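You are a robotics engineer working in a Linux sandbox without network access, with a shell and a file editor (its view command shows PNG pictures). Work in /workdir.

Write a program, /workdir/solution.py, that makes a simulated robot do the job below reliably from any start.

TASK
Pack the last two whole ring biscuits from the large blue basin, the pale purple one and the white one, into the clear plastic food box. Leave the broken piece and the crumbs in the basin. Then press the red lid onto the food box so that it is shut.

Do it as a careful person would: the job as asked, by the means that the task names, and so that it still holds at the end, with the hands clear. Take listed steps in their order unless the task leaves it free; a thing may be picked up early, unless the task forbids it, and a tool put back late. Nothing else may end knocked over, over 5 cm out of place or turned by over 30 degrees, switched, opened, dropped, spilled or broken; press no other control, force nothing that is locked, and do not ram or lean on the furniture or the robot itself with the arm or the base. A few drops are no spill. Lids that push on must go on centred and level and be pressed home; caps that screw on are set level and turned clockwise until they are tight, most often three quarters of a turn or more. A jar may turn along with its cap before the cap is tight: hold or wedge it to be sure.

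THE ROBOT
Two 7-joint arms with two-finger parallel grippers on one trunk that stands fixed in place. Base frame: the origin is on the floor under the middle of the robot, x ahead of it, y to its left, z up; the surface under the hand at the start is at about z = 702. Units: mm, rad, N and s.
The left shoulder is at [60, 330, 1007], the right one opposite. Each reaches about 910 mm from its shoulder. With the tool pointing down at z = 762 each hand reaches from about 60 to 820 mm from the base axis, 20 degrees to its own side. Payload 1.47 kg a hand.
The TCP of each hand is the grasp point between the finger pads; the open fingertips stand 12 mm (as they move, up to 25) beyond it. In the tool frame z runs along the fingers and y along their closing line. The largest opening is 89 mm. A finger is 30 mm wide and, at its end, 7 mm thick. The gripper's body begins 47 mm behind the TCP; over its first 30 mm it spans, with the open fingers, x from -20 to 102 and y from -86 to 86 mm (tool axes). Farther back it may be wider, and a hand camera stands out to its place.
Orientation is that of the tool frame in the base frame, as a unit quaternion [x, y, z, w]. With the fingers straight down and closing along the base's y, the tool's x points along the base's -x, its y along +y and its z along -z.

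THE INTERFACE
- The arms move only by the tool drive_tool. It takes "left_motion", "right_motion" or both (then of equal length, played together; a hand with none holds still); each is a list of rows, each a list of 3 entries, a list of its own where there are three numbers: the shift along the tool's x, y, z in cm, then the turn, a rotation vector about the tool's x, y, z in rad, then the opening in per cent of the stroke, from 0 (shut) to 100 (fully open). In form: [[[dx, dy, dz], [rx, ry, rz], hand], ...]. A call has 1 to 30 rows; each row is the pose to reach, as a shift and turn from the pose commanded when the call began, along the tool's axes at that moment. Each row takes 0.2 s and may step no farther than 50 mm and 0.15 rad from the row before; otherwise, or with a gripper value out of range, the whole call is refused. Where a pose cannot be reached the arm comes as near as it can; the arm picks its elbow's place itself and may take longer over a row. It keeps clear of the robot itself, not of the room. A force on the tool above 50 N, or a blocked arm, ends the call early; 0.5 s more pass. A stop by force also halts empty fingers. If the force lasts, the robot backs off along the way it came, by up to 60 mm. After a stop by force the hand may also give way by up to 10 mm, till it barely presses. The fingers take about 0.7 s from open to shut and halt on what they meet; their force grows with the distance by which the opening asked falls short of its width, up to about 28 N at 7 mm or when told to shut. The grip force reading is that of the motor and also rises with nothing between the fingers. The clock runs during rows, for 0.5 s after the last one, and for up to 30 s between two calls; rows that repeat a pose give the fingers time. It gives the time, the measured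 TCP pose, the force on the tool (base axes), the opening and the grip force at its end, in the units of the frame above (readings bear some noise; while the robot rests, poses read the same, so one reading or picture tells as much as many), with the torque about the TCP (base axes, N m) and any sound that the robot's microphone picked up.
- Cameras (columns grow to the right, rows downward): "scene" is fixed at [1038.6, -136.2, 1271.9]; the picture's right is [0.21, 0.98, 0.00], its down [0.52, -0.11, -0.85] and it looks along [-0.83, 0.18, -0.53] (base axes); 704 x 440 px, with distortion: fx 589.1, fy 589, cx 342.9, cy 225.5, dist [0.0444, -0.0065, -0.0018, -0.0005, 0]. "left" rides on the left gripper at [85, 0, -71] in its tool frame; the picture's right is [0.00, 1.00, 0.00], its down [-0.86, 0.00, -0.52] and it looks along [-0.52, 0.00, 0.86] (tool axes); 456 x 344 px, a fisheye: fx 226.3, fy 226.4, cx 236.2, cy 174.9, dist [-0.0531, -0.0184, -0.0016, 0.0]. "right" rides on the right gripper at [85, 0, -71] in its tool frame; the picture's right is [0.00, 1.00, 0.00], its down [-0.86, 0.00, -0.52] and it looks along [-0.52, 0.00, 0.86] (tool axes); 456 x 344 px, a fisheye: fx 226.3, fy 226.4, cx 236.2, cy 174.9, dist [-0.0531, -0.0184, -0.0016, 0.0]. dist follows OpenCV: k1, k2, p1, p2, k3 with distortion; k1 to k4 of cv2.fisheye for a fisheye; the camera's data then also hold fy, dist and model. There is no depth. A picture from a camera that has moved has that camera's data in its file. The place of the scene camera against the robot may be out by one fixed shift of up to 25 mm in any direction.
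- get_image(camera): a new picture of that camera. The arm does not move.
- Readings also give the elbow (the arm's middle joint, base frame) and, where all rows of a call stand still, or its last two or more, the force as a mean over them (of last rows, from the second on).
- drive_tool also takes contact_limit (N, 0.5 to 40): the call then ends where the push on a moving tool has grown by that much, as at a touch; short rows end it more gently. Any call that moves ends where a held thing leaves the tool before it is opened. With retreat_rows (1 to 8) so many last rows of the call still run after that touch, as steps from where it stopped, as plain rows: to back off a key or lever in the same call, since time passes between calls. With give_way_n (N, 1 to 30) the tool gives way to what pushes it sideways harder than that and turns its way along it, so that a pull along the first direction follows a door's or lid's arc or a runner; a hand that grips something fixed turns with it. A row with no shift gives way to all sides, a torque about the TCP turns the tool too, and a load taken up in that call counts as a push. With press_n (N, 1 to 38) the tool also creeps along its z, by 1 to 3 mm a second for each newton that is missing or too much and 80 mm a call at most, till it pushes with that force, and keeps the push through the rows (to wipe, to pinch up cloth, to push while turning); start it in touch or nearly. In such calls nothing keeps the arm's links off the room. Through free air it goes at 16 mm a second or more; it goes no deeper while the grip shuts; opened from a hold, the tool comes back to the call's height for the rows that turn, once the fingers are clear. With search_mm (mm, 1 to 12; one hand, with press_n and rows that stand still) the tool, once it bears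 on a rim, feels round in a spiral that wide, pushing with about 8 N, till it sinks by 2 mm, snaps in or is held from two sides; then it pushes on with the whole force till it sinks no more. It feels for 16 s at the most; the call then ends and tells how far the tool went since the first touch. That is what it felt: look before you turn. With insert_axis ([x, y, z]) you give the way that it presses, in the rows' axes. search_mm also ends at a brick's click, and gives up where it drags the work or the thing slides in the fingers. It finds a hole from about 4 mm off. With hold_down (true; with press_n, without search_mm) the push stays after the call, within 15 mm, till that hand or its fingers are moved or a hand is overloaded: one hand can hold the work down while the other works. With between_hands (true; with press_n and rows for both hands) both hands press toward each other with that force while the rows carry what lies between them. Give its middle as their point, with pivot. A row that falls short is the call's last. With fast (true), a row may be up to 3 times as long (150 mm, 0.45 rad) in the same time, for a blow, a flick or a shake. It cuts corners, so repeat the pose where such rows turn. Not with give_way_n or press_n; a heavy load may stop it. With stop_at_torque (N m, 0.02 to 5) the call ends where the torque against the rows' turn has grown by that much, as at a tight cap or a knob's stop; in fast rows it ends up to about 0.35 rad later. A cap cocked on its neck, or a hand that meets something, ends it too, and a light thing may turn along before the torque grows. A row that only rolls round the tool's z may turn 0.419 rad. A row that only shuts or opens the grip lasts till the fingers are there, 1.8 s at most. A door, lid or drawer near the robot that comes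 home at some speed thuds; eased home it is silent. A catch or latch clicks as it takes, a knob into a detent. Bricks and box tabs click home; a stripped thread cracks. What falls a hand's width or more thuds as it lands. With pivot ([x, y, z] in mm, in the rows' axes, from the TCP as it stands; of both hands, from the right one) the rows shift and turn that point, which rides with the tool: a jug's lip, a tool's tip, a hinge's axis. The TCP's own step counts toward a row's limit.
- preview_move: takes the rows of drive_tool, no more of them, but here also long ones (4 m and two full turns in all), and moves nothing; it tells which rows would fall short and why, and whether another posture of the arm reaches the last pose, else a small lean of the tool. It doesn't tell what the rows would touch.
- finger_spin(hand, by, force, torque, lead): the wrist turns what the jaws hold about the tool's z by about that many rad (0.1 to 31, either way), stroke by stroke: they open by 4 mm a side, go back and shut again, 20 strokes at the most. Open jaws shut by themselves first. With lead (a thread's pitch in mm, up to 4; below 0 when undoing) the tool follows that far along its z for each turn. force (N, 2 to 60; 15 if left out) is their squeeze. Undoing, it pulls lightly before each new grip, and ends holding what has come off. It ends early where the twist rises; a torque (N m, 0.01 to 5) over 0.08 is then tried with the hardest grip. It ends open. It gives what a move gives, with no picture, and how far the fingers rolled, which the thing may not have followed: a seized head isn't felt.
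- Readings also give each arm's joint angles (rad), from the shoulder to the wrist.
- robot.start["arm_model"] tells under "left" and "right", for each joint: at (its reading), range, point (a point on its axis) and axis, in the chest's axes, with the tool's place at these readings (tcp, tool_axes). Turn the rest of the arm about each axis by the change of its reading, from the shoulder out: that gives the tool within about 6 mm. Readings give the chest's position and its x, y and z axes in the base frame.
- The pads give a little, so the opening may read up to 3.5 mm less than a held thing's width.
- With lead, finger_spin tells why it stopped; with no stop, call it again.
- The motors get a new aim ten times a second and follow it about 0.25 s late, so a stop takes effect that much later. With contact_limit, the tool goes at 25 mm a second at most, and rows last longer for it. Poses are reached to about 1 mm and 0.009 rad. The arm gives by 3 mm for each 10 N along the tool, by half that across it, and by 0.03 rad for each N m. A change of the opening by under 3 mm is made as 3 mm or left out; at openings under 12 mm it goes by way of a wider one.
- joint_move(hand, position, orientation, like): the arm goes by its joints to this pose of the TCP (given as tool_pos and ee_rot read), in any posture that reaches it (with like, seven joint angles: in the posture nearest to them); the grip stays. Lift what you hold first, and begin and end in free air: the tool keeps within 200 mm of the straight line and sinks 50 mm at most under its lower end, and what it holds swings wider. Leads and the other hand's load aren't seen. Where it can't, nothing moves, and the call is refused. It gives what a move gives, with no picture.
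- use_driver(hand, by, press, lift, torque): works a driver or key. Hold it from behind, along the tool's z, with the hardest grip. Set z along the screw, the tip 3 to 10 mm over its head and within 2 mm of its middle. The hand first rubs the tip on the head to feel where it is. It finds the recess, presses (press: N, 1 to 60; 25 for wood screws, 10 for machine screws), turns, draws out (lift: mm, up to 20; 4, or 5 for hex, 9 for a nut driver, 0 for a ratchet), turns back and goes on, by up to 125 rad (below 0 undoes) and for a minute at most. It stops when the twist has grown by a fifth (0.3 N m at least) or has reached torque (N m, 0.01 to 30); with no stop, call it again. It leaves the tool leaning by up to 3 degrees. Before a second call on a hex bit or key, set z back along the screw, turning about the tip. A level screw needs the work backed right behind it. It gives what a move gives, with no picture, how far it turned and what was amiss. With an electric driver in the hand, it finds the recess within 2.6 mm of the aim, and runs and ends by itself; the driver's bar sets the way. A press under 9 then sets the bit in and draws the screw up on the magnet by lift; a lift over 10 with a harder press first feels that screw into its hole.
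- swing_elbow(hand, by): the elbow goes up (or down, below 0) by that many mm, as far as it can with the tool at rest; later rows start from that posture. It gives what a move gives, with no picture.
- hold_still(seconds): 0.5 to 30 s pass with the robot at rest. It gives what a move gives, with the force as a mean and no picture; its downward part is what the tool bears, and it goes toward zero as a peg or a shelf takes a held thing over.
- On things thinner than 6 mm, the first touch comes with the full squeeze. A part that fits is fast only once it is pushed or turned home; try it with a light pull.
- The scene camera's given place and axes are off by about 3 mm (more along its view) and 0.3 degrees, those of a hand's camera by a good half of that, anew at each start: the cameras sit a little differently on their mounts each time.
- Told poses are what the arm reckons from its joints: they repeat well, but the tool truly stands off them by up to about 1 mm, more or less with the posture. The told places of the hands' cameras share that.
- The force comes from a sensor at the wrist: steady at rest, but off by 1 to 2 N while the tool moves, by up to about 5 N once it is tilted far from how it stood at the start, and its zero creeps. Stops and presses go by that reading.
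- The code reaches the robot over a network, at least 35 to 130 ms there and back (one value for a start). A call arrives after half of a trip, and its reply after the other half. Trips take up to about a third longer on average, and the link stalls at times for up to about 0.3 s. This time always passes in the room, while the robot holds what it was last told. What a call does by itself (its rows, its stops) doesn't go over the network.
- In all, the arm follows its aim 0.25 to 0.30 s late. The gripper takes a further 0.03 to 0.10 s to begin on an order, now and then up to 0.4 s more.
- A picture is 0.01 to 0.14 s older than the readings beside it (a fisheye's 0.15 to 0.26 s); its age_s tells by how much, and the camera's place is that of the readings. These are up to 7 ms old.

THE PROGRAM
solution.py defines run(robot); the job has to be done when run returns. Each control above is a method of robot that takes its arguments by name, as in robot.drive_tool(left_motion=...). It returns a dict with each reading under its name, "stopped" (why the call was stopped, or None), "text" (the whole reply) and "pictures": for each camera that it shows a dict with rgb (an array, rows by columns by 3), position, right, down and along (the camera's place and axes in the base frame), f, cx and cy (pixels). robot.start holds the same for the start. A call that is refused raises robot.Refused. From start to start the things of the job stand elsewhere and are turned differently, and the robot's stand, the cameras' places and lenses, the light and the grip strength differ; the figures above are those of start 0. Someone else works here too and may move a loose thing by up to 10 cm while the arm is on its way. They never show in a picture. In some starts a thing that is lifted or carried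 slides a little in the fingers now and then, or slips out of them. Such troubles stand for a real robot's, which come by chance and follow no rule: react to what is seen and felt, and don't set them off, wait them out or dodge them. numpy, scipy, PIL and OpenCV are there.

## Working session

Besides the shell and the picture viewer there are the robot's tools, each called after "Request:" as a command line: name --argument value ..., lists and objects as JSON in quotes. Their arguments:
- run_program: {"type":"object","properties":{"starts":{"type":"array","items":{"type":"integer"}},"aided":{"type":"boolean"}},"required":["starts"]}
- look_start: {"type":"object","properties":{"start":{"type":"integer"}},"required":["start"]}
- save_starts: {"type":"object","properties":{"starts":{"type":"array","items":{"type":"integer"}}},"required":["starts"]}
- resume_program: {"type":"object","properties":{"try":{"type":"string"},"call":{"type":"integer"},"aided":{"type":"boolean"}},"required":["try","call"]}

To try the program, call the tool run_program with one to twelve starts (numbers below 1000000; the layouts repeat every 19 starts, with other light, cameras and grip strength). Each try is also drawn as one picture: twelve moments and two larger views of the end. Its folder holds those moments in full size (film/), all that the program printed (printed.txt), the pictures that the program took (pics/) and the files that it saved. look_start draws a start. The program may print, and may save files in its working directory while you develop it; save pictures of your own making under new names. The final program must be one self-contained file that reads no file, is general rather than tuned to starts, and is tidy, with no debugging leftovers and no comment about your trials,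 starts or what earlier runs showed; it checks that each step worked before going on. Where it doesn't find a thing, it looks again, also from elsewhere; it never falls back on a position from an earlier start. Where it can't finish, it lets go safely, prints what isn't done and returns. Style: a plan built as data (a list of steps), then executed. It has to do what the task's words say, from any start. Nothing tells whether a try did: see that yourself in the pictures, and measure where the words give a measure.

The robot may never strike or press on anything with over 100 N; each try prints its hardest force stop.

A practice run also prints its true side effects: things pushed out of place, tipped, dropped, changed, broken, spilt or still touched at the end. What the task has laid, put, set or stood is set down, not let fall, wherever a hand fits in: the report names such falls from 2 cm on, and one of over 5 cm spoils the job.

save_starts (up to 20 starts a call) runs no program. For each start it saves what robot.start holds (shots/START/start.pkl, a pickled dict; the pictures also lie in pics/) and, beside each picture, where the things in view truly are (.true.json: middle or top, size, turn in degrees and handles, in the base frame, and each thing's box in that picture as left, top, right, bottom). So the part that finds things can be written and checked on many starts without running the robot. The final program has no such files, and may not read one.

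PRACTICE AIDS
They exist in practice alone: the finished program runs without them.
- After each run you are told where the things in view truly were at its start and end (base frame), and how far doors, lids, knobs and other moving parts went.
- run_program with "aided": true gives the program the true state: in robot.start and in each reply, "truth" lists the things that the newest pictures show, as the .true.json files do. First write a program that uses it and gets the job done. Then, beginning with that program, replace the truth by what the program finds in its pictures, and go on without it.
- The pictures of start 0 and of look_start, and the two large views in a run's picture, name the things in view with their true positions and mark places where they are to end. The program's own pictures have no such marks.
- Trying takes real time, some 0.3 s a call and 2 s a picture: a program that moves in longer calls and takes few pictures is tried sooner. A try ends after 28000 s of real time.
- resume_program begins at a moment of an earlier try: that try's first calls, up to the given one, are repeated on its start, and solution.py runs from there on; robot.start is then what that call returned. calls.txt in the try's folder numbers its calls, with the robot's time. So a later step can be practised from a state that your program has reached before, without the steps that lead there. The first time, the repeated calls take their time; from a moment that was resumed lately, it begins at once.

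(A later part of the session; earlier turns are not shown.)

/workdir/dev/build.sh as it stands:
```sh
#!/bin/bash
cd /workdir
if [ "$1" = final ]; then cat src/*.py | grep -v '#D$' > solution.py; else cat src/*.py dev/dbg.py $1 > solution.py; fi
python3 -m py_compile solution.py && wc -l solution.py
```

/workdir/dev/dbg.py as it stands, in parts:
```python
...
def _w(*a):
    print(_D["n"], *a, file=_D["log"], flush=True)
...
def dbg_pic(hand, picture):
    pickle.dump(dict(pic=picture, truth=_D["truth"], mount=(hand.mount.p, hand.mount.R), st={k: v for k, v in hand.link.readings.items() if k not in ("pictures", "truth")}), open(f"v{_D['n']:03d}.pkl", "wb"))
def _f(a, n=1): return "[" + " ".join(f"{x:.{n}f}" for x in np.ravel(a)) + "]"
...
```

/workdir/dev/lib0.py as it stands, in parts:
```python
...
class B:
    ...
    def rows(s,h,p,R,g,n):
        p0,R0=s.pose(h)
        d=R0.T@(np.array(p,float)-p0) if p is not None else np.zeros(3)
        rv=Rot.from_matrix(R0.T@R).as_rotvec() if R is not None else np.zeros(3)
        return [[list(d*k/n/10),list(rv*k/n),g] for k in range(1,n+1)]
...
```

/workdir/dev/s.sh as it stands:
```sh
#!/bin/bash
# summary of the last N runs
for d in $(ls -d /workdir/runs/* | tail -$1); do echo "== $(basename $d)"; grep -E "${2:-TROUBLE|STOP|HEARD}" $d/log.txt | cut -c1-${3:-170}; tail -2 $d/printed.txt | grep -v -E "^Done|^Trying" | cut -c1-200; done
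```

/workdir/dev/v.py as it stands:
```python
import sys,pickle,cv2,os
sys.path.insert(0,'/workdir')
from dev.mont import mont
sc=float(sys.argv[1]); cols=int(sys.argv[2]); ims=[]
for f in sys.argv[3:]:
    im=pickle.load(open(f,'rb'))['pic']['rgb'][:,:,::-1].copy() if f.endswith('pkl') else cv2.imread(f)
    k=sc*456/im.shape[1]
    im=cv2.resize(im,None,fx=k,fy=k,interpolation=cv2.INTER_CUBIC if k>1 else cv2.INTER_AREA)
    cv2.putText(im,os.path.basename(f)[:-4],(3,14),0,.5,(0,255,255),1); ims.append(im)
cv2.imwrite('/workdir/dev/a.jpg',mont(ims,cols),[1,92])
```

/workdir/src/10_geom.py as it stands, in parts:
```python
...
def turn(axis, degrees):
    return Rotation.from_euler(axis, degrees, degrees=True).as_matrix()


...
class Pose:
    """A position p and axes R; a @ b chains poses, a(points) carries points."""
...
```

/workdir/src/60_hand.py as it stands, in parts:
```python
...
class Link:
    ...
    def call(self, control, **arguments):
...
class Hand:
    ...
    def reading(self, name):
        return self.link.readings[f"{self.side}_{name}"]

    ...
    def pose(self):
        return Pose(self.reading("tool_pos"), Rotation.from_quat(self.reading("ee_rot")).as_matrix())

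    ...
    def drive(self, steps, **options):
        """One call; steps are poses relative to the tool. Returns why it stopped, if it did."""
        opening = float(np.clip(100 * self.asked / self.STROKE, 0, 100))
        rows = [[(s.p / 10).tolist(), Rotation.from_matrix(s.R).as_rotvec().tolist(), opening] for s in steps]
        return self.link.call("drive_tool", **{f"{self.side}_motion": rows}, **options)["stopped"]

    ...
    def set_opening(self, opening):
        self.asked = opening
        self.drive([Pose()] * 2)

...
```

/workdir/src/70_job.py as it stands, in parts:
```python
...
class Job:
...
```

```bash
cd /workdir; dev/s.sh 8
```

```text
== 021_start0
139 HEARD snap
== 021_start1
136 HEARD snap
== 021_start14
112 STOP stopped in row 12 (right hand): the held thing left the tool; the commanded pose is now th
112 TROUBLE stopped in row 12 (right hand): the held thing left the tool; the commanded pose is now the measured one
133 STOP stopped in row 8 (right hand): the held thing left the tool; the commanded pose is now the
133 TROUBLE stopped in row 8 (right hand): the held thing left the tool; the commanded pose is now the measured one
177 HEARD snap
== 021_start2
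134 HEARD snap
== 021_start3
79 HEARD crash
88 TROUBLE the fingers closed on nothing
113 TROUBLE no loose ring biscuit is in sight
137 TROUBLE no loose ring biscuit is in sight
161 TROUBLE no loose ring biscuit is in sight
Not done: pack the second ring biscuit; lay the lid on the box; press the lid shut
== 021_start4
114 STOP stopped in row 6 (right hand): the held thing left the tool; the commanded pose is now the
114 TROUBLE stopped in row 6 (right hand): the held thing left the tool; the commanded pose is now the measured one
157 HEARD snap
== 021_start5
63 TROUBLE the ring is not seen in the box
118 TROUBLE no loose ring biscuit is in sight
142 TROUBLE no loose ring biscuit is in sight
166 TROUBLE no loose ring biscuit is in sight
190 TROUBLE no loose ring biscuit is in sight
Not done: pack the second ring biscuit; lay the lid on the box; press the lid shut
== 021_start8
134 HEARD snap
```

```bash
cd /workdir && sed -n '/pack the first/,/TROUBLE/p' runs/021_start3/log.txt | grep -v " box " | cut -c1-150; for s in 0 1 2 4 5 8 14; do echo == $s; grep -E "grip|floor|squeeze| set " runs/021_start$s/log.txt | tr '\n' ';' | cut -c1-500; echo; done; sed -n 74,82p runs/021_start3/calls.txt; python3 dev/v.py 1.4 2 runs/021_start3/v0{70,74}.pkl runs/021_start3/v09[5-9].pkl runs/021_start5/v063.pkl; ls runs/021_start3/*.pkl | tr '\n' ' ' | sed 's/runs.021_start3.//g'
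```

```text
30 STEP pack the first ring biscuit [49.3]
33 packed | T [595 260 712] -90 t0 | T [535 250 711] -90 t0
39 rings [534.2 251.0] s0.69 p1.00 [596.1 259.8] s0.51 p1.08 | T [595 260 712] -90 t0 | T [535 250 711] -90 t0
39 grip [7.5] [8.0] [0.0] [27.5]
43 rings [595.9 260.7] s0.52 p1.08 | T [595 260 712] -90 t0 | T [535 250 711] -90 t0
45 floor [0.2 0.1 -2.5]
47 squeeze [32.2] [33.3] [1.7]
49 squeeze [31.3] [33.3] [3.9]
53 MOVED ring biscuit [595 260 712] -90.0 -> [530 19 811] -19.0 t 0
56 set [0.5 -0.2 0.0] [3.3]
61 MOVED ring biscuit [530 19 811] -19.0 -> [530 20 713] -18.0 t 0
61 packed [530.0 20.8] s0.36 p1.07 | T [530 20 713] -18 t0 | T [535 250 711] -90 t0
61 STEP pack the second ring biscuit [104.2]
64 packed [530.1 20.9] s0.34 p1.07 | T [530 20 713] -18 t0 | T [535 250 711] -90 t0
70 rings [533.9 251.4] s0.65 p1.00 | T [530 20 713] -18 t0 | T [535 250 711] -90 t0
70 grip [7.0] [8.0] [0.0] [219.4]
74 rings [534.8 250.9] s0.51 p1.00 | T [530 20 713] -18 t0 | T [535 250 711] -90 t0
76 floor [-0.2 -0.2 0.3]
78 squeeze [32.2] [33.5] [2.4]
79 HEARD crash
80 squeeze [31.4] [31.2] [0.1]
82 squeeze [30.1] [29.9] [0.1]
84 squeeze [28.7] [28.1] [0.1]
86 squeeze [27.4] [27.3] [0.0]
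88 TROUBLE the fingers closed on nothing
== 0
39 grip [7.6] [8.0] [0.0] [37.6];45 floor [-0.1 -0.2 -2.5];47 squeeze [32.2] [33.2] [2.7];49 squeeze [31.5] [33.2] [3.1];51 squeeze [30.9] [33.2] [4.8];58 set [0.1 -0.1 -0.4] [4.9];72 grip [6.5] [8.0] [0.0] [230.7];79 floor [0.4 0.3 -2.7];81 squeeze [32.2] [33.5] [2.3];83 squeeze [31.4] [33.5] [5.0];90 set [-0.4 0.1 1.7] [4.7];

== 1
39 grip [7.5] [8.0] [0.0] [32.7];45 floor [-0.0 0.0 -2.4];47 squeeze [32.2] [33.1] [1.7];49 squeeze [31.3] [33.1] [4.6];56 set [-0.1 -0.7 -0.4] [4.6];70 grip [6.9] [8.0] [0.0] [225.3];76 floor [0.5 -0.6 -0.5];78 squeeze [32.2] [33.6] [3.4];80 squeeze [31.7] [33.6] [5.3];87 set [-0.3 -0.6 1.2] [4.9];

== 2
39 grip [4.3] [8.0] [0.0] [31.5];45 floor [-0.1 -0.0 -2.7];47 squeeze [32.2] [33.2] [2.0];49 squeeze [31.3] [33.2] [4.3];56 set [0.2 -0.2 -1.0] [4.9];70 grip [6.9] [8.0] [0.0] [223.8];76 floor [0.0 0.3 -0.3];78 squeeze [32.2] [33.5] [2.7];80 squeeze [31.5] [33.5] [5.0];87 set [0.5 -0.7 2.0] [4.6];

== 4
39 grip [7.5] [8.0] [0.0] [27.4];45 floor [0.9 -0.1 -2.6];47 squeeze [32.2] [33.1] [1.2];49 squeeze [31.1] [33.1] [4.3];56 set [-0.4 -0.4 -0.6] [4.0];70 grip [5.5] [8.0] [10.0] [89.3];76 floor [0.1 -0.0 -2.8];78 squeeze [32.2] [32.9] [2.4];80 squeeze [31.4] [32.9] [2.7];82 squeeze [30.7] [32.9] [5.3];89 set [0.3 -0.0 3.5] [3.7];

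== 5
39 grip [7.5] [8.0] [0.0] [27.4];45 floor [0.0 0.0 -2.9];47 squeeze [32.2] [33.1] [3.0];49 squeeze [31.6] [33.1] [2.5];51 squeeze [30.8] [33.1] [5.2];58 set [-0.1 0.0 -0.5] [4.7];72 grip [5.5] [8.0] [10.0] [89.2];78 floor [-0.2 -0.1 -2.5];80 squeeze [32.2] [32.8] [0.6];82 squeeze [31.0] [32.8] [5.0];89 set [0.1 0.1 13.3] [3.3];

== 8
39 grip [7.5] [8.0] [0.0] [28.2];45 floor [-0.2 -0.1 -3.0];47 squeeze [32.2] [33.1] [2.1];49 squeeze [31.4] [33.1] [5.0];56 set [0.3 -0.1 -0.9] [4.2];70 grip [5.5] [8.0] [10.0] [90.3];76 floor [-0.2 0.1 -3.1];78 squeeze [32.2] [32.8] [1.4];80 squeeze [31.2] [32.8] [5.2];87 set [-0.1 -0.3 -0.9] [5.0];

== 14
39 grip [7.5] [8.0] [0.0] [32.7];45 floor [0.7 0.3 -2.7];47 squeeze [32.2] [33.3] [1.6];49 squeeze [31.2] [33.3] [4.4];56 set [0.1 -0.0 -0.5] [4.6];70 grip [5.5] [8.0] [10.0] [85.1];76 floor [0.3 -0.2 -2.8];78 squeeze [32.2] [32.8] [1.3];80 squeeze [31.2] [32.8] [5.1];87 set [0.4 -0.2 -0.7] [5.3];

74 126.4 s get_image
75 128.7 s drive_tool
76 133.1 s drive_tool
77 134.1 s drive_tool
78 135.9 s drive_tool
79 137.3 s drive_tool
80 138.5 s drive_tool
81 139.8 s drive_tool
82 141.0 s drive_tool
v004.pkl v006.pkl v010.pkl v013.pkl v016.pkl v019.pkl v024.pkl v027.pkl v030.pkl v033.pkl v036.pkl v039.pkl v043.pkl v053.pkl v061.pkl v064.pkl v067.pkl v070.pkl v074.pkl v092.pkl v095.pkl v098.pkl v101.pkl v104.pkl v107.pkl v110.pkl v113.pkl v116.pkl v119.pkl v122.pkl v125.pkl v128.pkl v131.pkl v134.pkl v137.pkl v140.pkl v143.pkl v146.pkl v149.pkl v152.pkl v155.pkl v158.pkl v161.pkl 
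```

```bash
cd /workdir && cat > dev/x_ring.py <<'EOF'

def show(job, tag):
    h = job.left
    r = job.link.call("get_image", camera="left")
    dbg_pic(h, r["pictures"]["left"])
    _w(tag, _f(h.pose.p), "F", _f(h.reading("contact_force")), _f(h.reading("wrist_torque"), 2), h.reading("width"), h.reading("grip_force"), [(t["centre"], t["tilt"]) for t in r["truth"] if t["name"] in ("ring biscuit", "large serving basin")])

def run(robot):
    robot.start.setdefault("arm_model", {"left": {"point": [[60,330,1007]]}, "right": {"point": [[60,-330,1007]]}})
    job = Job(robot)
    hand = job.left
    show(job, "start")
    job.link.call("get_image", camera="scene")
    job.link.call("hold_still", seconds=3)
    show(job, "still")
    for o in (37.2, 31.4, 36.4):
        hand.set_opening(o); print(job.link.readings["text"][:300]); show(job, o)
EOF
dev/build.sh dev/x_ring.py
```

```text
1080 solution.py
```

Request:
resume_program --try "021_start3" --call 78 --aided true

```text
start 3: the program ran to its end; ended at 144 s after 10 calls; force stops 0; side effects: biscuit broken; picture: runs/022_start3/film.png
truly, at the start (base frame, mm): ring biscuit middle [595.0, 260.0, 712.0], turned -90.0 degrees; food box middle [507.0, 22.0, 732.0], turned -4.0 degrees; ring biscuit middle [535.0, 250.0, 711.0], turned -90.0 degrees; large serving basin middle [550.0, 260.0, 743.0], turned -90.0 degrees; icing crumb middle [495.0, 265.0, 707.0], turned -92.0 degrees; broken biscuit middle [498.0, 292.0, 709.0], turned -92.0 degrees; icing crumb middle [486.0, 310.0, 708.0], turned -92.0 degrees; icing crumb middle [502.0, 310.0, 708.0], turned -93.0 degrees; lid middle [550.0, -130.0, 720.0], turned -90.0 degrees; taped biscuit carton middle [856.0, 261.0, 822.0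], turned -88.0 degrees
truly, at the end (base frame, mm): ring biscuit middle [530.0, 20.0, 713.0], turned -18.0 degrees; food box middle [507.0, 22.0, 732.0], turned -4.0 degrees; ring biscuit middle [7850.0, -3700.0, -59994.0], turned -90.0 degrees; large serving basin middle [550.0, 260.0, 743.0], turned -90.0 degrees; broken biscuit middle [498.0, 292.0, 709.0], turned -92.0 degrees; icing crumb middle [480.0, 289.0, 707.0], turned -92.0 degrees; icing crumb middle [502.0, 310.0, 708.0], turned -93.0 degrees; icing crumb middle [481.0, 299.0, 707.0], turned -92.0 degrees; icing crumb middle [486.0, 310.0, 708.0], turned -92.0 degrees; taped biscuit carton middle [856.0, 261.0, 822.0], turned -88.0 degrees; lid middle [550.0, -130.0, 720.0], turned -90.0 degrees; tongs middle [526.0, -640.0, 717.0], turned 2.0 degrees
time_s: 141.1
left_tool_pos: [534.6, 250.8, 733.7]
left_ee_rot: [0.965, 0.261, 0.0, 0.0]
left_contact_force: [-0.3, 0.0, 0.1]
left_mean force: [-0.24, 0.0, 0.18]
left_wrist_torque: [0.01, -0.03, 0.0]
left_width: 36.9
left_grip_force: 0.1
left_joint angles: [0.12, 0.457, 0.044, 2.197, -0.042, 0.489, 
time_s: 142.4
left_tool_pos: [534.6, 250.8, 733.7]
left_ee_rot: [0.965, 0.261, 0.0, 0.0]
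left_contact_force: [-0.3, 0.0, 0.2]
left_mean force: [-0.26, 0.01, 0.18]
left_wrist_torque: [0.0, -0.03, -0.01]
left_width: 32.0
left_grip_force: 0.1
left_joint angles: [0.12, 0.457, 0.044, 2.197, -0.042, 0.489
time_s: 143.8
left_tool_pos: [534.6, 250.8, 733.7]
left_ee_rot: [0.965, 0.261, 0.0, 0.0]
left_contact_force: [-0.3, 0.1, 0.2]
left_mean force: [-0.27, 0.01, 0.18]
left_wrist_torque: [-0.01, -0.03, -0.01]
left_width: 35.9
left_grip_force: 0.1
left_joint angles: [0.12, 0.457, 0.044, 2.197, -0.042, 0.4
```

```bash
cd /workdir && d=$(ls -d runs/* | tail -1); cat $d/log.txt | cut -c1-220; ls $d/pics; python3 dev/v.py 1.4 2 runs/021_start3/v074.pkl $d/v001.pkl $d/pics/*2_scene.png $d/v006.pkl
```

```text
1 start [534.6 250.8 733.7] F [-0.2 0.1 0.2] [0.00 -0.02 0.00] 33.5 2.2 [([530.0, 20.0, 713.0], 0), ([535.0, 251.0, 712.0], 0), ([550.0, 260.0, 743.0], 0)]
2 MOVED ring biscuit [535 251 712] -90.0 -> [7850 -3700 -59994] -90.0 t 0
4 still [534.6 250.8 733.7] F [-0.3 0.0 0.1] [0.00 -0.04 -0.01] 32.0 0.1 [([530.0, 20.0, 713.0], 0), ([7850.0, -3700.0, -59994.0], 0), ([550.0, 260.0, 743.0], 0)]
6 37.2 [534.6 250.8 733.7] F [-0.3 0.0 0.1] [0.01 -0.03 0.00] 36.9 0.1 [([530.0, 20.0, 713.0], 0), ([7850.0, -3700.0, -59994.0], 0), ([550.0, 260.0, 743.0], 0)]
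8 31.4 [534.6 250.8 733.7] F [-0.3 0.0 0.2] [0.00 -0.03 -0.01] 32.0 0.1 [([530.0, 20.0, 713.0], 0), ([7850.0, -3700.0, -59994.0], 0), ([550.0, 260.0, 743.0], 0)]
10 36.4 [534.6 250.8 733.7] F [-0.3 0.1 0.2] [-0.01 -0.03 -0.01] 35.9 0.1 [([530.0, 20.0, 713.0], 0), ([7850.0, -3700.0, -59994.0], 0), ([550.0, 260.0, 743.0], 0)]
101_left.json
101_left.png
102_scene.json
102_scene.png
104_left.json
104_left.png
106_left.json
106_left.png
108_left.json
108_left.png
111_left.json
111_left.png
```

View /workdir/dev/a.jpg

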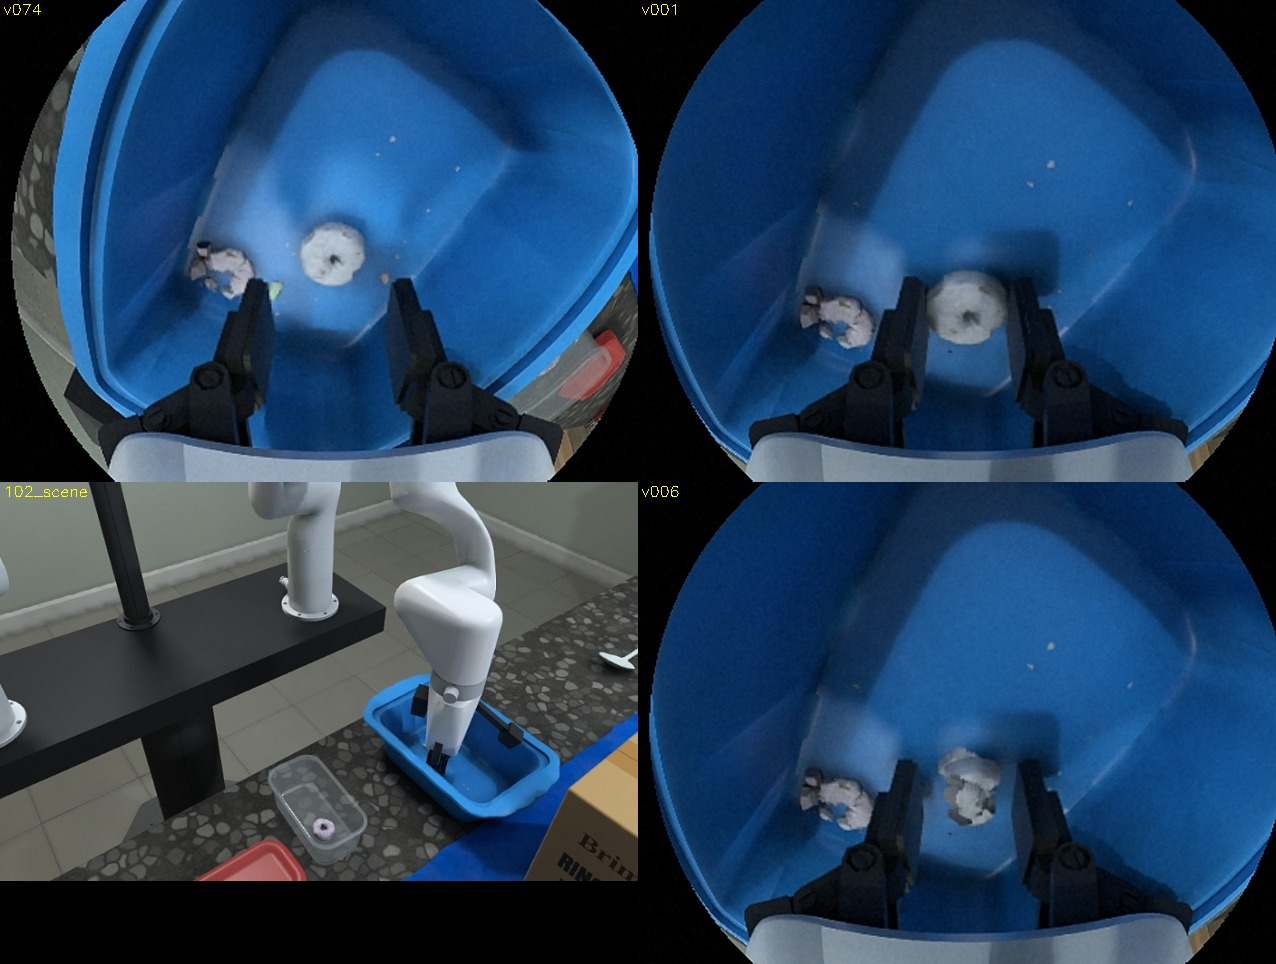

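```bash
cd /workdir && cat > dev/x_ring.py <<'EOF'

def show(job, tag):
    h = job.left
    r = job.link.readings
    _w(tag, r["time_s"], "F", _f(h.reading("contact_force")), h.reading("width"), h.reading("grip_force"), [(_f(t["centre"], 0), t["tilt"]) for t in r["truth"] if t["name"] in ("ring biscuit",)][-1:])

def run(robot):
    robot.start.setdefault("arm_model", {"left": {"point": [[60,330,1007]]}, "right": {"point": [[60,-330,1007]]}})
    job = Job(robot)
    hand = job.left
    job.link.call("hold_still", seconds=0.7)
    for o in (32.2, 46, 32.2, 46, 32.2, 46, 31.4, 46, 30.5, 46, 30, 46, 29.5, 46, 29, 46, 28, 46, 27, 46, 26):
        hand.set_opening(o)
        if o < 40:
            show(job, o)
            job.link.call("hold_still", seconds=2); show(job, "  still")
        if job.link.heard: break
EOF
dev/build.sh dev/x_ring.py
```

```text
1080 solution.py
```

Request:
resume_program --try "021_start3" --call 77 --aided true

```text
start 3: the program ran to its end; ended at 140 s after 3 calls; force stops 0; side effects: biscuit broken; picture: runs/023_start3/film.png
truly, at the start (base frame, mm): ring biscuit middle [595.0, 260.0, 712.0], turned -90.0 degrees; food box middle [507.0, 22.0, 732.0], turned -4.0 degrees; ring biscuit middle [535.0, 250.0, 711.0], turned -90.0 degrees; large serving basin middle [550.0, 260.0, 743.0], turned -90.0 degrees; icing crumb middle [495.0, 265.0, 707.0], turned -92.0 degrees; broken biscuit middle [498.0, 292.0, 709.0], turned -92.0 degrees; icing crumb middle [486.0, 310.0, 708.0], turned -92.0 degrees; icing crumb middle [502.0, 310.0, 708.0], turned -93.0 degrees; lid middle [550.0, -130.0, 720.0], turned -90.0 degrees; taped biscuit carton middle [856.0, 261.0, 822.0], turned -88.0 degrees
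truly, at the end (base frame, mm): ring biscuit middle [530.0, 20.0, 713.0], turned -18.0 degrees; food box middle [507.0, 22.0, 732.0], turned -4.0 degrees; ring biscuit middle [7850.0, -3700.0, -59994.0], turned -90.0 degrees; large serving basin middle [550.0, 260.0, 743.0], turned -90.0 degrees; broken biscuit middle [498.0, 292.0, 709.0], turned -92.0 degrees; taped biscuit carton middle [856.0, 261.0, 822.0], turned -88.0 degrees; lid middle [550.0, -130.0, 720.0], turned -90.0 degrees; tongs middle [526.0, -640.0, 717.0], turned 2.0 degrees; crumpled film bag middle [783.0, 568.0, 710.0], its own corners [[742.0, 513.0, 710.0], [811.0, 506.0, 711.0], [823.0, 616.0, 709.0], [753.0, 623.0, 709.0]], 100% lying open
```

```bash
cd /workdir && d=$(ls -d runs/* | tail -1); cat $d/log.txt | cut -c1-220
```

```text
2 32.2 137.2 F [-0.3 0.0 0.2] 33.5 2.0 [('[535 251 712]', 0)]
3 HEARD crash
3   still 139.8 F [-0.3 0.0 0.1] 32.0 0.1 [('[7850 -3700 -59994]', 0)]
```

```bash
cd /workdir && cat > dev/x_ring.py <<'EOF'

def show(job, tag):
    h = job.left
    r = job.link.readings
    _w(tag, r["time_s"], h.pose.p[2], "F", _f(h.reading("contact_force")), h.reading("width"), h.reading("grip_force"), [(_f(t["centre"], 0), t["tilt"]) for t in r["truth"] if t["name"] in ("ring biscuit",)][-1:])

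def run(robot):
    robot.start.setdefault("arm_model", {"left": {"point": [[60,330,1007]]}, "right": {"point": [[60,-330,1007]]}})
    job = Job(robot)
    hand = job.left
    for dz, seq in ((1.8, (39, 35.4, 32.2)), (-1.8, (39, 35.4, 32.2)), (1.8, (32.2,)), (-1.8, (32.2,))):
        hand.drive([Pose((0, 0, dz))] * 2)
        for o in seq: hand.set_opening(o); show(job, o)
        job.link.call("hold_still", seconds=3); show(job, "  still")
        hand.set_opening(46)
        if job.link.heard: break
EOF
dev/build.sh dev/x_ring.py
```

```text
1079 solution.py
```

Request:
resume_program --try "021_start3" --call 77 --aided true

```text
start 3: the program ran to its end; ended at 168 s after 20 calls; force stops 0; side effects: none; picture: runs/024_start3/film.png
truly, at the start (base frame, mm): ring biscuit middle [595.0, 260.0, 712.0], turned -90.0 degrees; food box middle [507.0, 22.0, 732.0], turned -4.0 degrees; ring biscuit middle [535.0, 250.0, 711.0], turned -90.0 degrees; large serving basin middle [550.0, 260.0, 743.0], turned -90.0 degrees; icing crumb middle [495.0, 265.0, 707.0], turned -92.0 degrees; broken biscuit middle [498.0, 292.0, 709.0], turned -92.0 degrees; icing crumb middle [486.0, 310.0, 708.0], turned -92.0 degrees; icing crumb middle [502.0, 310.0, 708.0], turned -93.0 degrees; lid middle [550.0, -130.0, 720.0], turned -90.0 degrees; taped biscuit carton middle [856.0, 261.0, 822.0], turned -88.0 degrees
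truly, at the end (base frame, mm): ring biscuit middle [530.0, 20.0, 713.0], turned -18.0 degrees; food box middle [507.0, 22.0, 732.0], turned -4.0 degrees; ring biscuit middle [533.0, 250.0, 711.0], turned -89.0 degrees; large serving basin middle [551.0, 254.0, 743.0], turned -90.0 degrees; icing crumb middle [496.0, 261.0, 707.0], turned -92.0 degrees; broken biscuit middle [499.0, 288.0, 709.0], turned -91.0 degrees; icing crumb middle [481.0, 285.0, 707.0], turned -92.0 degrees; icing crumb middle [503.0, 307.0, 708.0], turned -93.0 degrees; icing crumb middle [482.0, 295.0, 707.0], turned -92.0 degrees; icing crumb middle [487.0, 306.0, 708.0], turned -92.0 degrees; taped biscuit carton middle [856.0, 261.0, 822.0], turned -88.0 degrees; lid middle [550.0, -130.0, 720.0], turned -90.0 degrees; tongs middle [526.0, -640.0, 717.0], turned 2.0 degrees
```

```bash
cd /workdir && d=$(ls -d runs/* | tail -1); cat $d/log.txt | cut -c1-220
```

```text
2 39 137.1 732.2 F [0.0 -0.2 0.2] 38.7 0.1 [('[534 250 711]', 0)]
3 35.4 138.1 732.2 F [0.1 -0.2 0.2] 35.9 0.1 [('[534 250 711]', 0)]
4 32.2 139.2 732.2 F [0.0 -0.2 0.3] 33.5 2.8 [('[533 250 712]', 0)]
5   still 142.8 732.2 F [0.0 -0.2 0.1] 33.5 3.4 [('[533 250 712]', 0)]
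8 39 146.5 733.3 F [0.0 -0.2 0.2] 39.3 0.0 [('[533 250 711]', 0)]
9 35.4 147.5 733.3 F [0.1 -0.2 0.2] 35.1 0.0 [('[533 250 711]', 0)]
10 32.2 148.5 733.4 F [0.0 -0.1 0.4] 33.5 2.3 [('[533 250 712]', 0)]
11   still 152.1 733.4 F [0.0 -0.2 0.4] 33.5 2.0 [('[533 250 712]', 0)]
14 32.2 155.6 732.2 F [-0.1 0.1 0.4] 33.5 3.0 [('[533 250 712]', 0)]
15   still 159.2 732.2 F [-0.2 0.1 0.5] 33.5 2.1 [('[533 250 712]', 0)]
18 32.2 162.7 733.5 F [-0.2 -0.1 0.2] 33.5 2.0 [('[533 250 712]', 0)]
19   still 166.3 733.5 F [-0.1 -0.1 0.3] 33.5 2.2 [('[533 250 712]', 0)]
```

```bash
cd /workdir && cat > dev/x_ring.py <<'EOF'

def show(job, tag):
    h = job.left
    r = job.link.readings
    _w(tag, r["time_s"], h.pose.p[2], "F", _f(h.reading("contact_force")), h.reading("width"), h.reading("grip_force"), [(_f(t["centre"], 0), t["tilt"]) for t in r["truth"] if t["name"] in ("ring biscuit",)][-1:])

def run(robot):
    robot.start.setdefault("arm_model", {"left": {"point": [[60,330,1007]]}, "right": {"point": [[60,-330,1007]]}})
    job = Job(robot)
    hand = job.left
    job.link.call("drive_tool", left_motion=[[[0,0,0],[0,0,0],o/.888] for o in (32.2, 46)]); show(job, "tap")
    job.link.call("hold_still", seconds=4); show(job, "  still")
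    for o in (32.2, 31.4, 30.7, 30, 29.3, 28.6, 28, 27, 26):
        if job.link.heard: break
        for k in (39, o + 3.2, o): hand.set_opening(k)
        show(job, o)
        job.link.call("hold_still", seconds=3); show(job, "  still")
EOF
dev/build.sh dev/x_ring.py
```

```text
1080 solution.py
```

Request:
resume_program --try "021_start3" --call 77 --aided true

```text
start 3: the program ran to its end; ended at 206 s after 38 calls; force stops 0; side effects: biscuit is still touched; picture: runs/025_start3/film.png
truly, at the start (base frame, mm): ring biscuit middle [595.0, 260.0, 712.0], turned -90.0 degrees; food box middle [507.0, 22.0, 732.0], turned -4.0 degrees; ring biscuit middle [535.0, 250.0, 711.0], turned -90.0 degrees; large serving basin middle [550.0, 260.0, 743.0], turned -90.0 degrees; icing crumb middle [495.0, 265.0, 707.0], turned -92.0 degrees; broken biscuit middle [498.0, 292.0, 709.0], turned -92.0 degrees; icing crumb middle [486.0, 310.0, 708.0], turned -92.0 degrees; icing crumb middle [502.0, 310.0, 708.0], turned -93.0 degrees; lid middle [550.0, -130.0, 720.0], turned -90.0 degrees; taped biscuit carton middle [856.0, 261.0, 822.0], turned -88.0 degrees
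truly, at the end (base frame, mm): ring biscuit middle [530.0, 20.0, 713.0], turned -18.0 degrees; food box middle [507.0, 22.0, 732.0], turned -4.0 degrees; ring biscuit middle [535.0, 251.0, 711.0], turned -90.0 degrees; large serving basin middle [550.0, 260.0, 743.0], turned -90.0 degrees; icing crumb middle [495.0, 265.0, 707.0], turned -92.0 degrees; broken biscuit middle [498.0, 292.0, 709.0], turned -92.0 degrees; icing crumb middle [480.0, 289.0, 707.0], turned -92.0 degrees; icing crumb middle [502.0, 310.0, 708.0], turned -93.0 degrees; icing crumb middle [481.0, 299.0, 707.0], turned -92.0 degrees; icing crumb middle [486.0, 310.0, 708.0], turned -92.0 degrees; taped biscuit carton middle [856.0, 261.0, 822.0], turned -88.0 degrees; lid middle [550.0, -130.0, 720.0], turned -90.0 degrees; tongs middle [526.0, -640.0, 717.0], turned 2.0 degrees
```

```bash
cd /workdir && d=$(ls -d runs/* | tail -1); cat $d/log.txt | cut -c1-220
```

```text
1 tap 135.6 733.6 F [-0.2 0.0 0.2] 46.3 0.1 [('[535 251 711]', 0)]
2   still 140.2 733.6 F [-0.3 0.0 0.3] 46.3 0.1 [('[535 251 711]', 0)]
5 32.2 143.5 733.6 F [-0.3 -0.1 0.2] 33.5 2.5 [('[535 251 711]', 0)]
6   still 147.1 733.6 F [-0.2 0.1 0.2] 33.5 2.7 [('[535 251 711]', 0)]
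9 31.4 150.6 733.6 F [-0.2 0.1 0.2] 33.5 4.0 [('[535 251 712]', 0)]
10   still 154.2 733.6 F [-0.3 0.0 0.2] 33.5 4.0 [('[535 251 712]', 0)]
13 30.7 157.7 733.7 F [-0.3 0.0 0.2] 33.5 4.2 [('[535 251 711]', 0)]
14   still 161.3 733.7 F [-0.4 0.0 0.1] 33.5 5.0 [('[535 251 711]', 0)]
17 30 165.0 733.7 F [-0.2 0.0 0.1] 33.5 6.2 [('[535 251 711]', 0)]
18   still 168.6 733.7 F [-0.4 0.1 0.2] 33.5 6.1 [('[535 251 711]', 0)]
21 29.3 172.7 733.8 F [-0.4 0.0 0.2] 33.5 8.1 [('[535 251 711]', 0)]
22   still 176.3 733.8 F [-0.3 0.0 0.4] 33.5 7.6 [('[535 251 711]', 0)]
25 28.6 180.3 733.8 F [-0.2 0.0 0.3] 33.5 10.5 [('[535 251 711]', 0)]
26   still 183.9 733.8 F [-0.2 0.0 0.3] 33.5 10.5 [('[535 251 711]', 0)]
29 28 187.6 733.8 F [-0.3 -0.1 0.2] 33.5 10.9 [('[535 251 711]', 0)]
30   still 191.2 733.8 F [-0.3 0.1 0.2] 33.5 10.3 [('[535 251 711]', 0)]
33 27 194.9 733.9 F [-0.2 0.0 0.3] 33.5 13.1 [('[535 251 711]', 0)]
34   still 198.5 733.9 F [-0.1 0.0 0.2] 33.5 13.0 [('[535 251 711]', 0)]
37 26 202.2 734.0 F [-0.2 0.1 0.2] 33.5 13.0 [('[535 251 711]', 0)]
38   still 205.8 734.0 F [-0.2 0.0 0.2] 33.5 12.9 [('[535 251 711]', 0)]
```

```bash
cd /workdir && python3 - <<'EOF'
p='dev/x_ring.py'; s=open(p).read()
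s=s[:s.index('    job.link.call("drive_tool"')]+'''    for k in (39, 35.4, 32.2): hand.set_opening(k); show(job, k)
    job.link.call("hold_still", seconds=4); show(job, "  still")
    for k in range(12):
        if job.link.heard: break
        hand.set_opening(46)
        hand.drive([Pose((0, 1.5 * (-1) ** k, 0), turn("z", 1.5))] * 2)
        hand.set_opening(32.2); show(job, "fast")
        job.link.call("hold_still", seconds=2)
'''
open(p,'w').write(s)
EOF
dev/build.sh dev/x_ring.py
```

```text
1081 solution.py
```

Request:
resume_program --try "021_start3" --call 77 --aided true

```text
start 3: the program ran to its end; ended at 217 s after 52 calls; force stops 0; side effects: biscuit is still touched; picture: runs/026_start3/film.png
truly, at the start (base frame, mm): ring biscuit middle [595.0, 260.0, 712.0], turned -90.0 degrees; food box middle [507.0, 22.0, 732.0], turned -4.0 degrees; ring biscuit middle [535.0, 250.0, 711.0], turned -90.0 degrees; large serving basin middle [550.0, 260.0, 743.0], turned -90.0 degrees; icing crumb middle [495.0, 265.0, 707.0], turned -92.0 degrees; broken biscuit middle [498.0, 292.0, 709.0], turned -92.0 degrees; icing crumb middle [486.0, 310.0, 708.0], turned -92.0 degrees; icing crumb middle [502.0, 310.0, 708.0], turned -93.0 degrees; lid middle [550.0, -130.0, 720.0], turned -90.0 degrees; taped biscuit carton middle [856.0, 261.0, 822.0], turned -88.0 degrees
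truly, at the end (base frame, mm): ring biscuit middle [530.0, 20.0, 713.0], turned -18.0 degrees; food box middle [507.0, 22.0, 732.0], turned -4.0 degrees; ring biscuit middle [534.0, 251.0, 712.0], turned -92.0 degrees; large serving basin middle [550.0, 256.0, 743.0], turned -91.0 degrees; broken biscuit middle [498.0, 289.0, 709.0], turned -93.0 degrees; icing crumb middle [480.0, 286.0, 707.0], turned -93.0 degrees; icing crumb middle [503.0, 307.0, 708.0], turned -94.0 degrees; icing crumb middle [481.0, 296.0, 707.0], turned -93.0 degrees; icing crumb middle [487.0, 307.0, 708.0], turned -93.0 degrees; taped biscuit carton middle [856.0, 261.0, 822.0], turned -88.0 degrees; lid middle [550.0, -130.0, 720.0], turned -90.0 degrees; tongs middle [526.0, -640.0, 717.0], turned 2.0 degrees
```

```bash
cd /workdir && d=$(ls -d runs/* | tail -1); cat $d/log.txt | cut -c1-220; python3 - <<'EOF'
p='dev/x_ring.py'; s=open(p).read()
s=s[:s.index('    for k in (39, 35.4')]+'''    hand.asked = 32.2
    hand.drive([Pose((0.01, 0, 0))]); show(job, "closed")
    for k in range(18):
        r = job.link.call("get_image", camera="left"); dbg_pic(hand, r["pictures"]["left"])
        _w({k: v for k, v in r.items() if k in ("time_s", "left_width", "left_grip_force", "left_contact_force")}, [(_f(t["centre"], 0), t["tilt"]) for t in r["truth"] if t["name"] in ("ring biscuit",)][-1:])
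    job.link.call("hold_still", seconds=4); show(job, "  still")
'''
open(p,'w').write(s)
EOF
dev/build.sh dev/x_ring.py
```

```text
1 39 135.4 733.7 F [-0.2 0.1 0.3] 38.7 0.1 [('[535 250 711]', 0)]
2 35.4 136.4 733.7 F [-0.2 0.0 0.1] 35.6 0.1 [('[535 250 711]', 0)]
3 32.2 137.9 733.7 F [-0.2 0.0 0.3] 33.5 2.1 [('[535 251 711]', 0)]
4   still 142.6 733.7 F [-0.3 0.1 0.2] 33.5 2.4 [('[535 251 711]', 0)]
7 fast 146.0 733.8 F [-0.4 0.0 0.3] 33.5 2.2 [('[535 250 712]', 0)]
11 fast 152.5 733.7 F [-0.1 -0.2 0.3] 33.5 1.9 [('[535 251 712]', 0)]
15 fast 158.6 733.8 F [-0.2 0.1 -0.2] 33.5 1.9 [('[535 250 712]', 0)]
19 fast 164.7 734.1 F [0.0 0.4 0.2] 33.3 1.7 [('[534 251 712]', 0)]
23 fast 170.8 734.3 F [0.0 0.0 0.0] 33.3 2.1 [('[535 250 712]', 1)]
27 fast 176.9 733.8 F [0.0 0.1 0.0] 32.8 1.6 [('[534 251 712]', 0)]
31 fast 183.4 734.0 F [-0.3 -0.3 0.1] 32.8 0.1 [('[534 249 711]', 0)]
35 fast 189.9 734.1 F [0.0 0.3 0.1] 32.8 0.0 [('[534 251 711]', 0)]
39 fast 196.1 734.2 F [0.3 0.2 -0.1] 32.8 0.1 [('[534 249 711]', 0)]
43 fast 202.2 734.2 F [-0.1 0.4 -0.2] 32.8 0.0 [('[534 250 711]', 0)]
47 fast 208.3 733.7 F [0.1 0.1 -0.2] 32.8 0.4 [('[534 249 712]', 0)]
51 fast 214.4 733.6 F [0.1 -0.1 0.0] 32.5 1.2 [('[534 251 712]', 0)]
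1079 solution.py
```

Request:
resume_program --try "021_start3" --call 77 --aided true

```text
start 3: the program ran to its end; ended at 142 s after 20 calls; force stops 0; side effects: biscuit broken; picture: runs/027_start3/film.png
truly, at the start (base frame, mm): ring biscuit middle [595.0, 260.0, 712.0], turned -90.0 degrees; food box middle [507.0, 22.0, 732.0], turned -4.0 degrees; ring biscuit middle [535.0, 250.0, 711.0], turned -90.0 degrees; large serving basin middle [550.0, 260.0, 743.0], turned -90.0 degrees; icing crumb middle [495.0, 265.0, 707.0], turned -92.0 degrees; broken biscuit middle [498.0, 292.0, 709.0], turned -92.0 degrees; icing crumb middle [486.0, 310.0, 708.0], turned -92.0 degrees; icing crumb middle [502.0, 310.0, 708.0], turned -93.0 degrees; lid middle [550.0, -130.0, 720.0], turned -90.0 degrees; taped biscuit carton middle [856.0, 261.0, 822.0], turned -88.0 degrees
truly, at the end (base frame, mm): ring biscuit middle [530.0, 20.0, 713.0], turned -18.0 degrees; food box middle [507.0, 22.0, 732.0], turned -4.0 degrees; ring biscuit middle [7850.0, -3700.0, -59994.0], turned -90.0 degrees; large serving basin middle [550.0, 260.0, 743.0], turned -90.0 degrees; broken biscuit middle [498.0, 292.0, 709.0], turned -92.0 degrees; icing crumb middle [480.0, 289.0, 707.0], turned -92.0 degrees; icing crumb middle [502.0, 310.0, 708.0], turned -93.0 degrees; icing crumb middle [481.0, 299.0, 707.0], turned -92.0 degrees; icing crumb middle [486.0, 310.0, 708.0], turned -92.0 degrees; taped biscuit carton middle [856.0, 261.0, 822.0], turned -88.0 degrees; lid middle [550.0, -130.0, 720.0], turned -90.0 degrees; tongs middle [526.0, -640.0, 717.0], turned 2.0 degrees
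```

```bash
cd /workdir && d=$(ls -d runs/* | tail -1); cat $d/log.txt | cut -c1-220
```

```text
1 closed 135.2 733.7 F [-0.3 0.0 0.4] 33.5 8.9 [('[535 251 712]', 0)]
2 {} [('[535 251 712]', 0)]
3 {} [('[535 251 712]', 0)]
4 {} [('[535 251 712]', 0)]
5 {} [('[535 251 712]', 0)]
6 {} [('[535 251 711]', 0)]
7 {} [('[535 251 712]', 0)]
8 {} [('[535 251 712]', 0)]
9 {} [('[530 20 713]', 0)]
10 {} [('[530 20 713]', 0)]
11 MOVED ring biscuit [535 251 712] -90.0 -> [7850 -3700 -59994] -90.0 t 0
11 {} [('[7850 -3700 -59994]', 0)]
12 {} [('[7850 -3700 -59994]', 0)]
13 {} [('[7850 -3700 -59994]', 0)]
14 {} [('[7850 -3700 -59994]', 0)]
15 {} [('[7850 -3700 -59994]', 0)]
16 {} [('[7850 -3700 -59994]', 0)]
17 {} [('[7850 -3700 -59994]', 0)]
18 {} [('[7850 -3700 -59994]', 0)]
19 {} [('[7850 -3700 -59994]', 0)]
20   still 141.9 733.7 F [-0.3 0.0 0.2] 32.0 0.0 [('[7850 -3700 -59994]', 0)]
```

```bash
cd /workdir && python3 - <<'EOF'
p='dev/x_ring.py'; s=open(p).read()
s=s[:s.index('    hand.asked = 32.2')]+'''    def rows(seq):
        t = job.link.readings["time_s"]
        job.link.call("drive_tool", left_motion=[[[0.001 * (k + 1), 0, 0], [0, 0, 0], o / .888] for k, o in enumerate(seq)])
        return f"{job.link.readings['time_s'] - t - .2 * len(seq):.1f}s w{hand.reading('width')} f{hand.reading('grip_force')}"
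    tests = [(35.4, [32.2]), (34.4, [31.2]), (33.9, [30.7]), (36.4, [31.2]), (38, [31.2]),
             (40, list(np.arange(39.5, 31, -0.5))), (40, list(np.arange(39.2, 31, -1))), (44, [40.8, 37.6, 34.4, 31.2]), (46, [32.2]), (46, [31.2])]
    for first, seq in tests:
        res = []
        for _ in range(3):
            hand.set_opening(max(first, 39)); hand.set_opening(first)
            a = rows(seq)
            job.link.call("hold_still", seconds=1)
            res.append(a + f" -> f{hand.reading('grip_force')}")
        _w(first, len(seq), seq[-1].__round__(1), " | ".join(res))
        if job.link.heard: break
'''
open(p,'w').write(s)
EOF
dev/build.sh dev/x_ring.py
```

```text
1088 solution.py
```

Request:
resume_program --try "021_start3" --call 77 --aided true

```text
start 3: the program ran to its end; ended at 300 s after 120 calls; force stops 0; side effects: biscuit is still touched; picture: runs/028_start3/film.png
truly, at the start (base frame, mm): ring biscuit middle [595.0, 260.0, 712.0], turned -90.0 degrees; food box middle [507.0, 22.0, 732.0], turned -4.0 degrees; ring biscuit middle [535.0, 250.0, 711.0], turned -90.0 degrees; large serving basin middle [550.0, 260.0, 743.0], turned -90.0 degrees; icing crumb middle [495.0, 265.0, 707.0], turned -92.0 degrees; broken biscuit middle [498.0, 292.0, 709.0], turned -92.0 degrees; icing crumb middle [486.0, 310.0, 708.0], turned -92.0 degrees; icing crumb middle [502.0, 310.0, 708.0], turned -93.0 degrees; lid middle [550.0, -130.0, 720.0], turned -90.0 degrees; taped biscuit carton middle [856.0, 261.0, 822.0], turned -88.0 degrees
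truly, at the end (base frame, mm): ring biscuit middle [530.0, 20.0, 713.0], turned -18.0 degrees; food box middle [507.0, 22.0, 732.0], turned -4.0 degrees; ring biscuit middle [535.0, 251.0, 712.0], turned -90.0 degrees; large serving basin middle [550.0, 260.0, 743.0], turned -90.0 degrees; icing crumb middle [495.0, 265.0, 707.0], turned -92.0 degrees; broken biscuit middle [498.0, 292.0, 709.0], turned -92.0 degrees; icing crumb middle [480.0, 289.0, 707.0], turned -92.0 degrees; icing crumb middle [502.0, 310.0, 708.0], turned -93.0 degrees; icing crumb middle [481.0, 299.0, 707.0], turned -92.0 degrees; icing crumb middle [486.0, 310.0, 708.0], turned -92.0 degrees; taped biscuit carton middle [856.0, 261.0, 822.0], turned -88.0 degrees; lid middle [550.0, -130.0, 720.0], turned -90.0 degrees; tongs middle [526.0, -640.0, 717.0], turned 2.0 degrees
```

```bash
cd /workdir && d=$(ls -d runs/* | tail -1); cat $d/log.txt | cut -c1-220
```

```text
12 35.4 1 32.2 1.2s w33.5 f2.1 -> f2.4 | 1.2s w33.5 f2.3 -> f2.6 | 1.2s w33.5 f2.0 -> f2.5
24 34.4 1 31.2 1.2s w33.5 f3.7 -> f4.4 | 1.1s w33.5 f4.5 -> f4.6 | 1.1s w33.5 f4.2 -> f4.9
36 33.9 1 30.7 1.2s w33.5 f4.8 -> f4.9 | 1.2s w33.5 f4.0 -> f4.6 | 1.1s w33.5 f4.0 -> f4.8
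48 36.4 1 31.2 0.6s w33.5 f4.5 -> f4.4 | 0.6s w33.5 f4.1 -> f4.1 | 0.6s w33.5 f4.2 -> f4.1
60 38 1 31.2 0.8s w33.5 f4.7 -> f4.2 | 0.8s w33.5 f4.2 -> f4.6 | 0.8s w33.5 f4.4 -> f4.6
72 40 17 31.5 0.6s w33.5 f4.5 -> f4.5 | 0.6s w33.5 f4.8 -> f4.7 | 0.6s w33.5 f4.4 -> f4.4
84 40 9 31.2 0.8s w33.5 f5.5 -> f5.4 | 1.1s w33.5 f5.5 -> f5.0 | 1.2s w33.5 f4.4 -> f4.8
96 44 4 31.2 0.7s w33.5 f3.1 -> f2.8 | 0.7s w33.5 f4.2 -> f4.6 | 0.9s w33.5 f4.1 -> f4.1
108 46 1 32.2 0.9s w33.5 f2.1 -> f2.6 | 0.8s w33.5 f2.3 -> f2.2 | 0.8s w33.5 f2.4 -> f1.6
120 46 1 31.2 0.8s w33.5 f4.0 -> f4.5 | 0.8s w33.5 f4.4 -> f4.6 | 0.8s w33.5 f4.3 -> f5.1
```

```bash
cd /workdir && grep -h packed runs/021_start*/log.txt | grep "s0" | sed 's/| T.*//' | tr '\n' ';'; python3 dev/v.py 1.0 3 runs/021_start5/v063.pkl runs/021_start5/v094.pkl runs/021_start0/v095.pkl runs/021_start14/v092.pkl runs/021_start8/v092.pkl runs/021_start4/v094.pkl
```

```text
63 packed [480.0 -62.7] s0.32 p1.07 ;66 packed [480.1 -62.8] s0.30 p1.07 ;95 packed [434.9 -50.0] s0.49 p0.99 [482.3 -64.7] s0.33 p1.07 ;61 packed [474.0 39.7] s0.31 p1.09 ;64 packed [474.1 39.2] s0.31 p1.08 ;92 packed [426.2 36.7] s0.45 p1.00 [475.9 38.7] s0.37 p1.08 ;61 packed [574.2 21.8] s0.35 p1.08 ;64 packed [574.6 21.9] s0.36 p1.09 ;92 packed [528.7 29.6] s0.39 p1.00 [576.9 21.7] s0.36 p1.08 ;61 packed [562.9 23.2] s0.26 p1.09 ;64 packed [562.7 23.1] s0.24 p1.09 ;92 packed [519.9 5.1] s0.53 p1.01 [563.7 24.0] s0.21 p1.09 ;61 packed [530.0 20.8] s0.36 p1.07 ;64 packed [530.1 20.9] s0.34 p1.07 ;92 packed [529.1 20.5] s0.43 p1.07 ;116 packed [530.1 20.1] s0.38 p1.07 ;140 packed [530.3 20.4] s0.38 p1.07 ;61 packed [557.6 37.6] s0.29 p1.08 ;64 packed [557.5 37.1] s0.28 p1.08 ;94 packed [514.9 54.7] s0.33 p1.00 [557.2 36.9] s0.30 p1.08 ;94 packed [567.1 81.5] s0.39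 p1.01 ;97 packed [567.6 81.4] s0.37 p1.01 ;121 packed [572.0 79.5] s0.47 p1.01 ;145 packed [572.2 79.2] s0.48 p1.01 ;169 packed [572.4 79.4] s0.49 p1.01 ;61 packed [469.4 76.4] s0.31 p1.06 ;64 packed [469.3 76.3] s0.31 p1.06 ;92 packed [465.3 31.5] s0.38 p0.98 [469.5 79.2] s0.29 p1.06 ;
```

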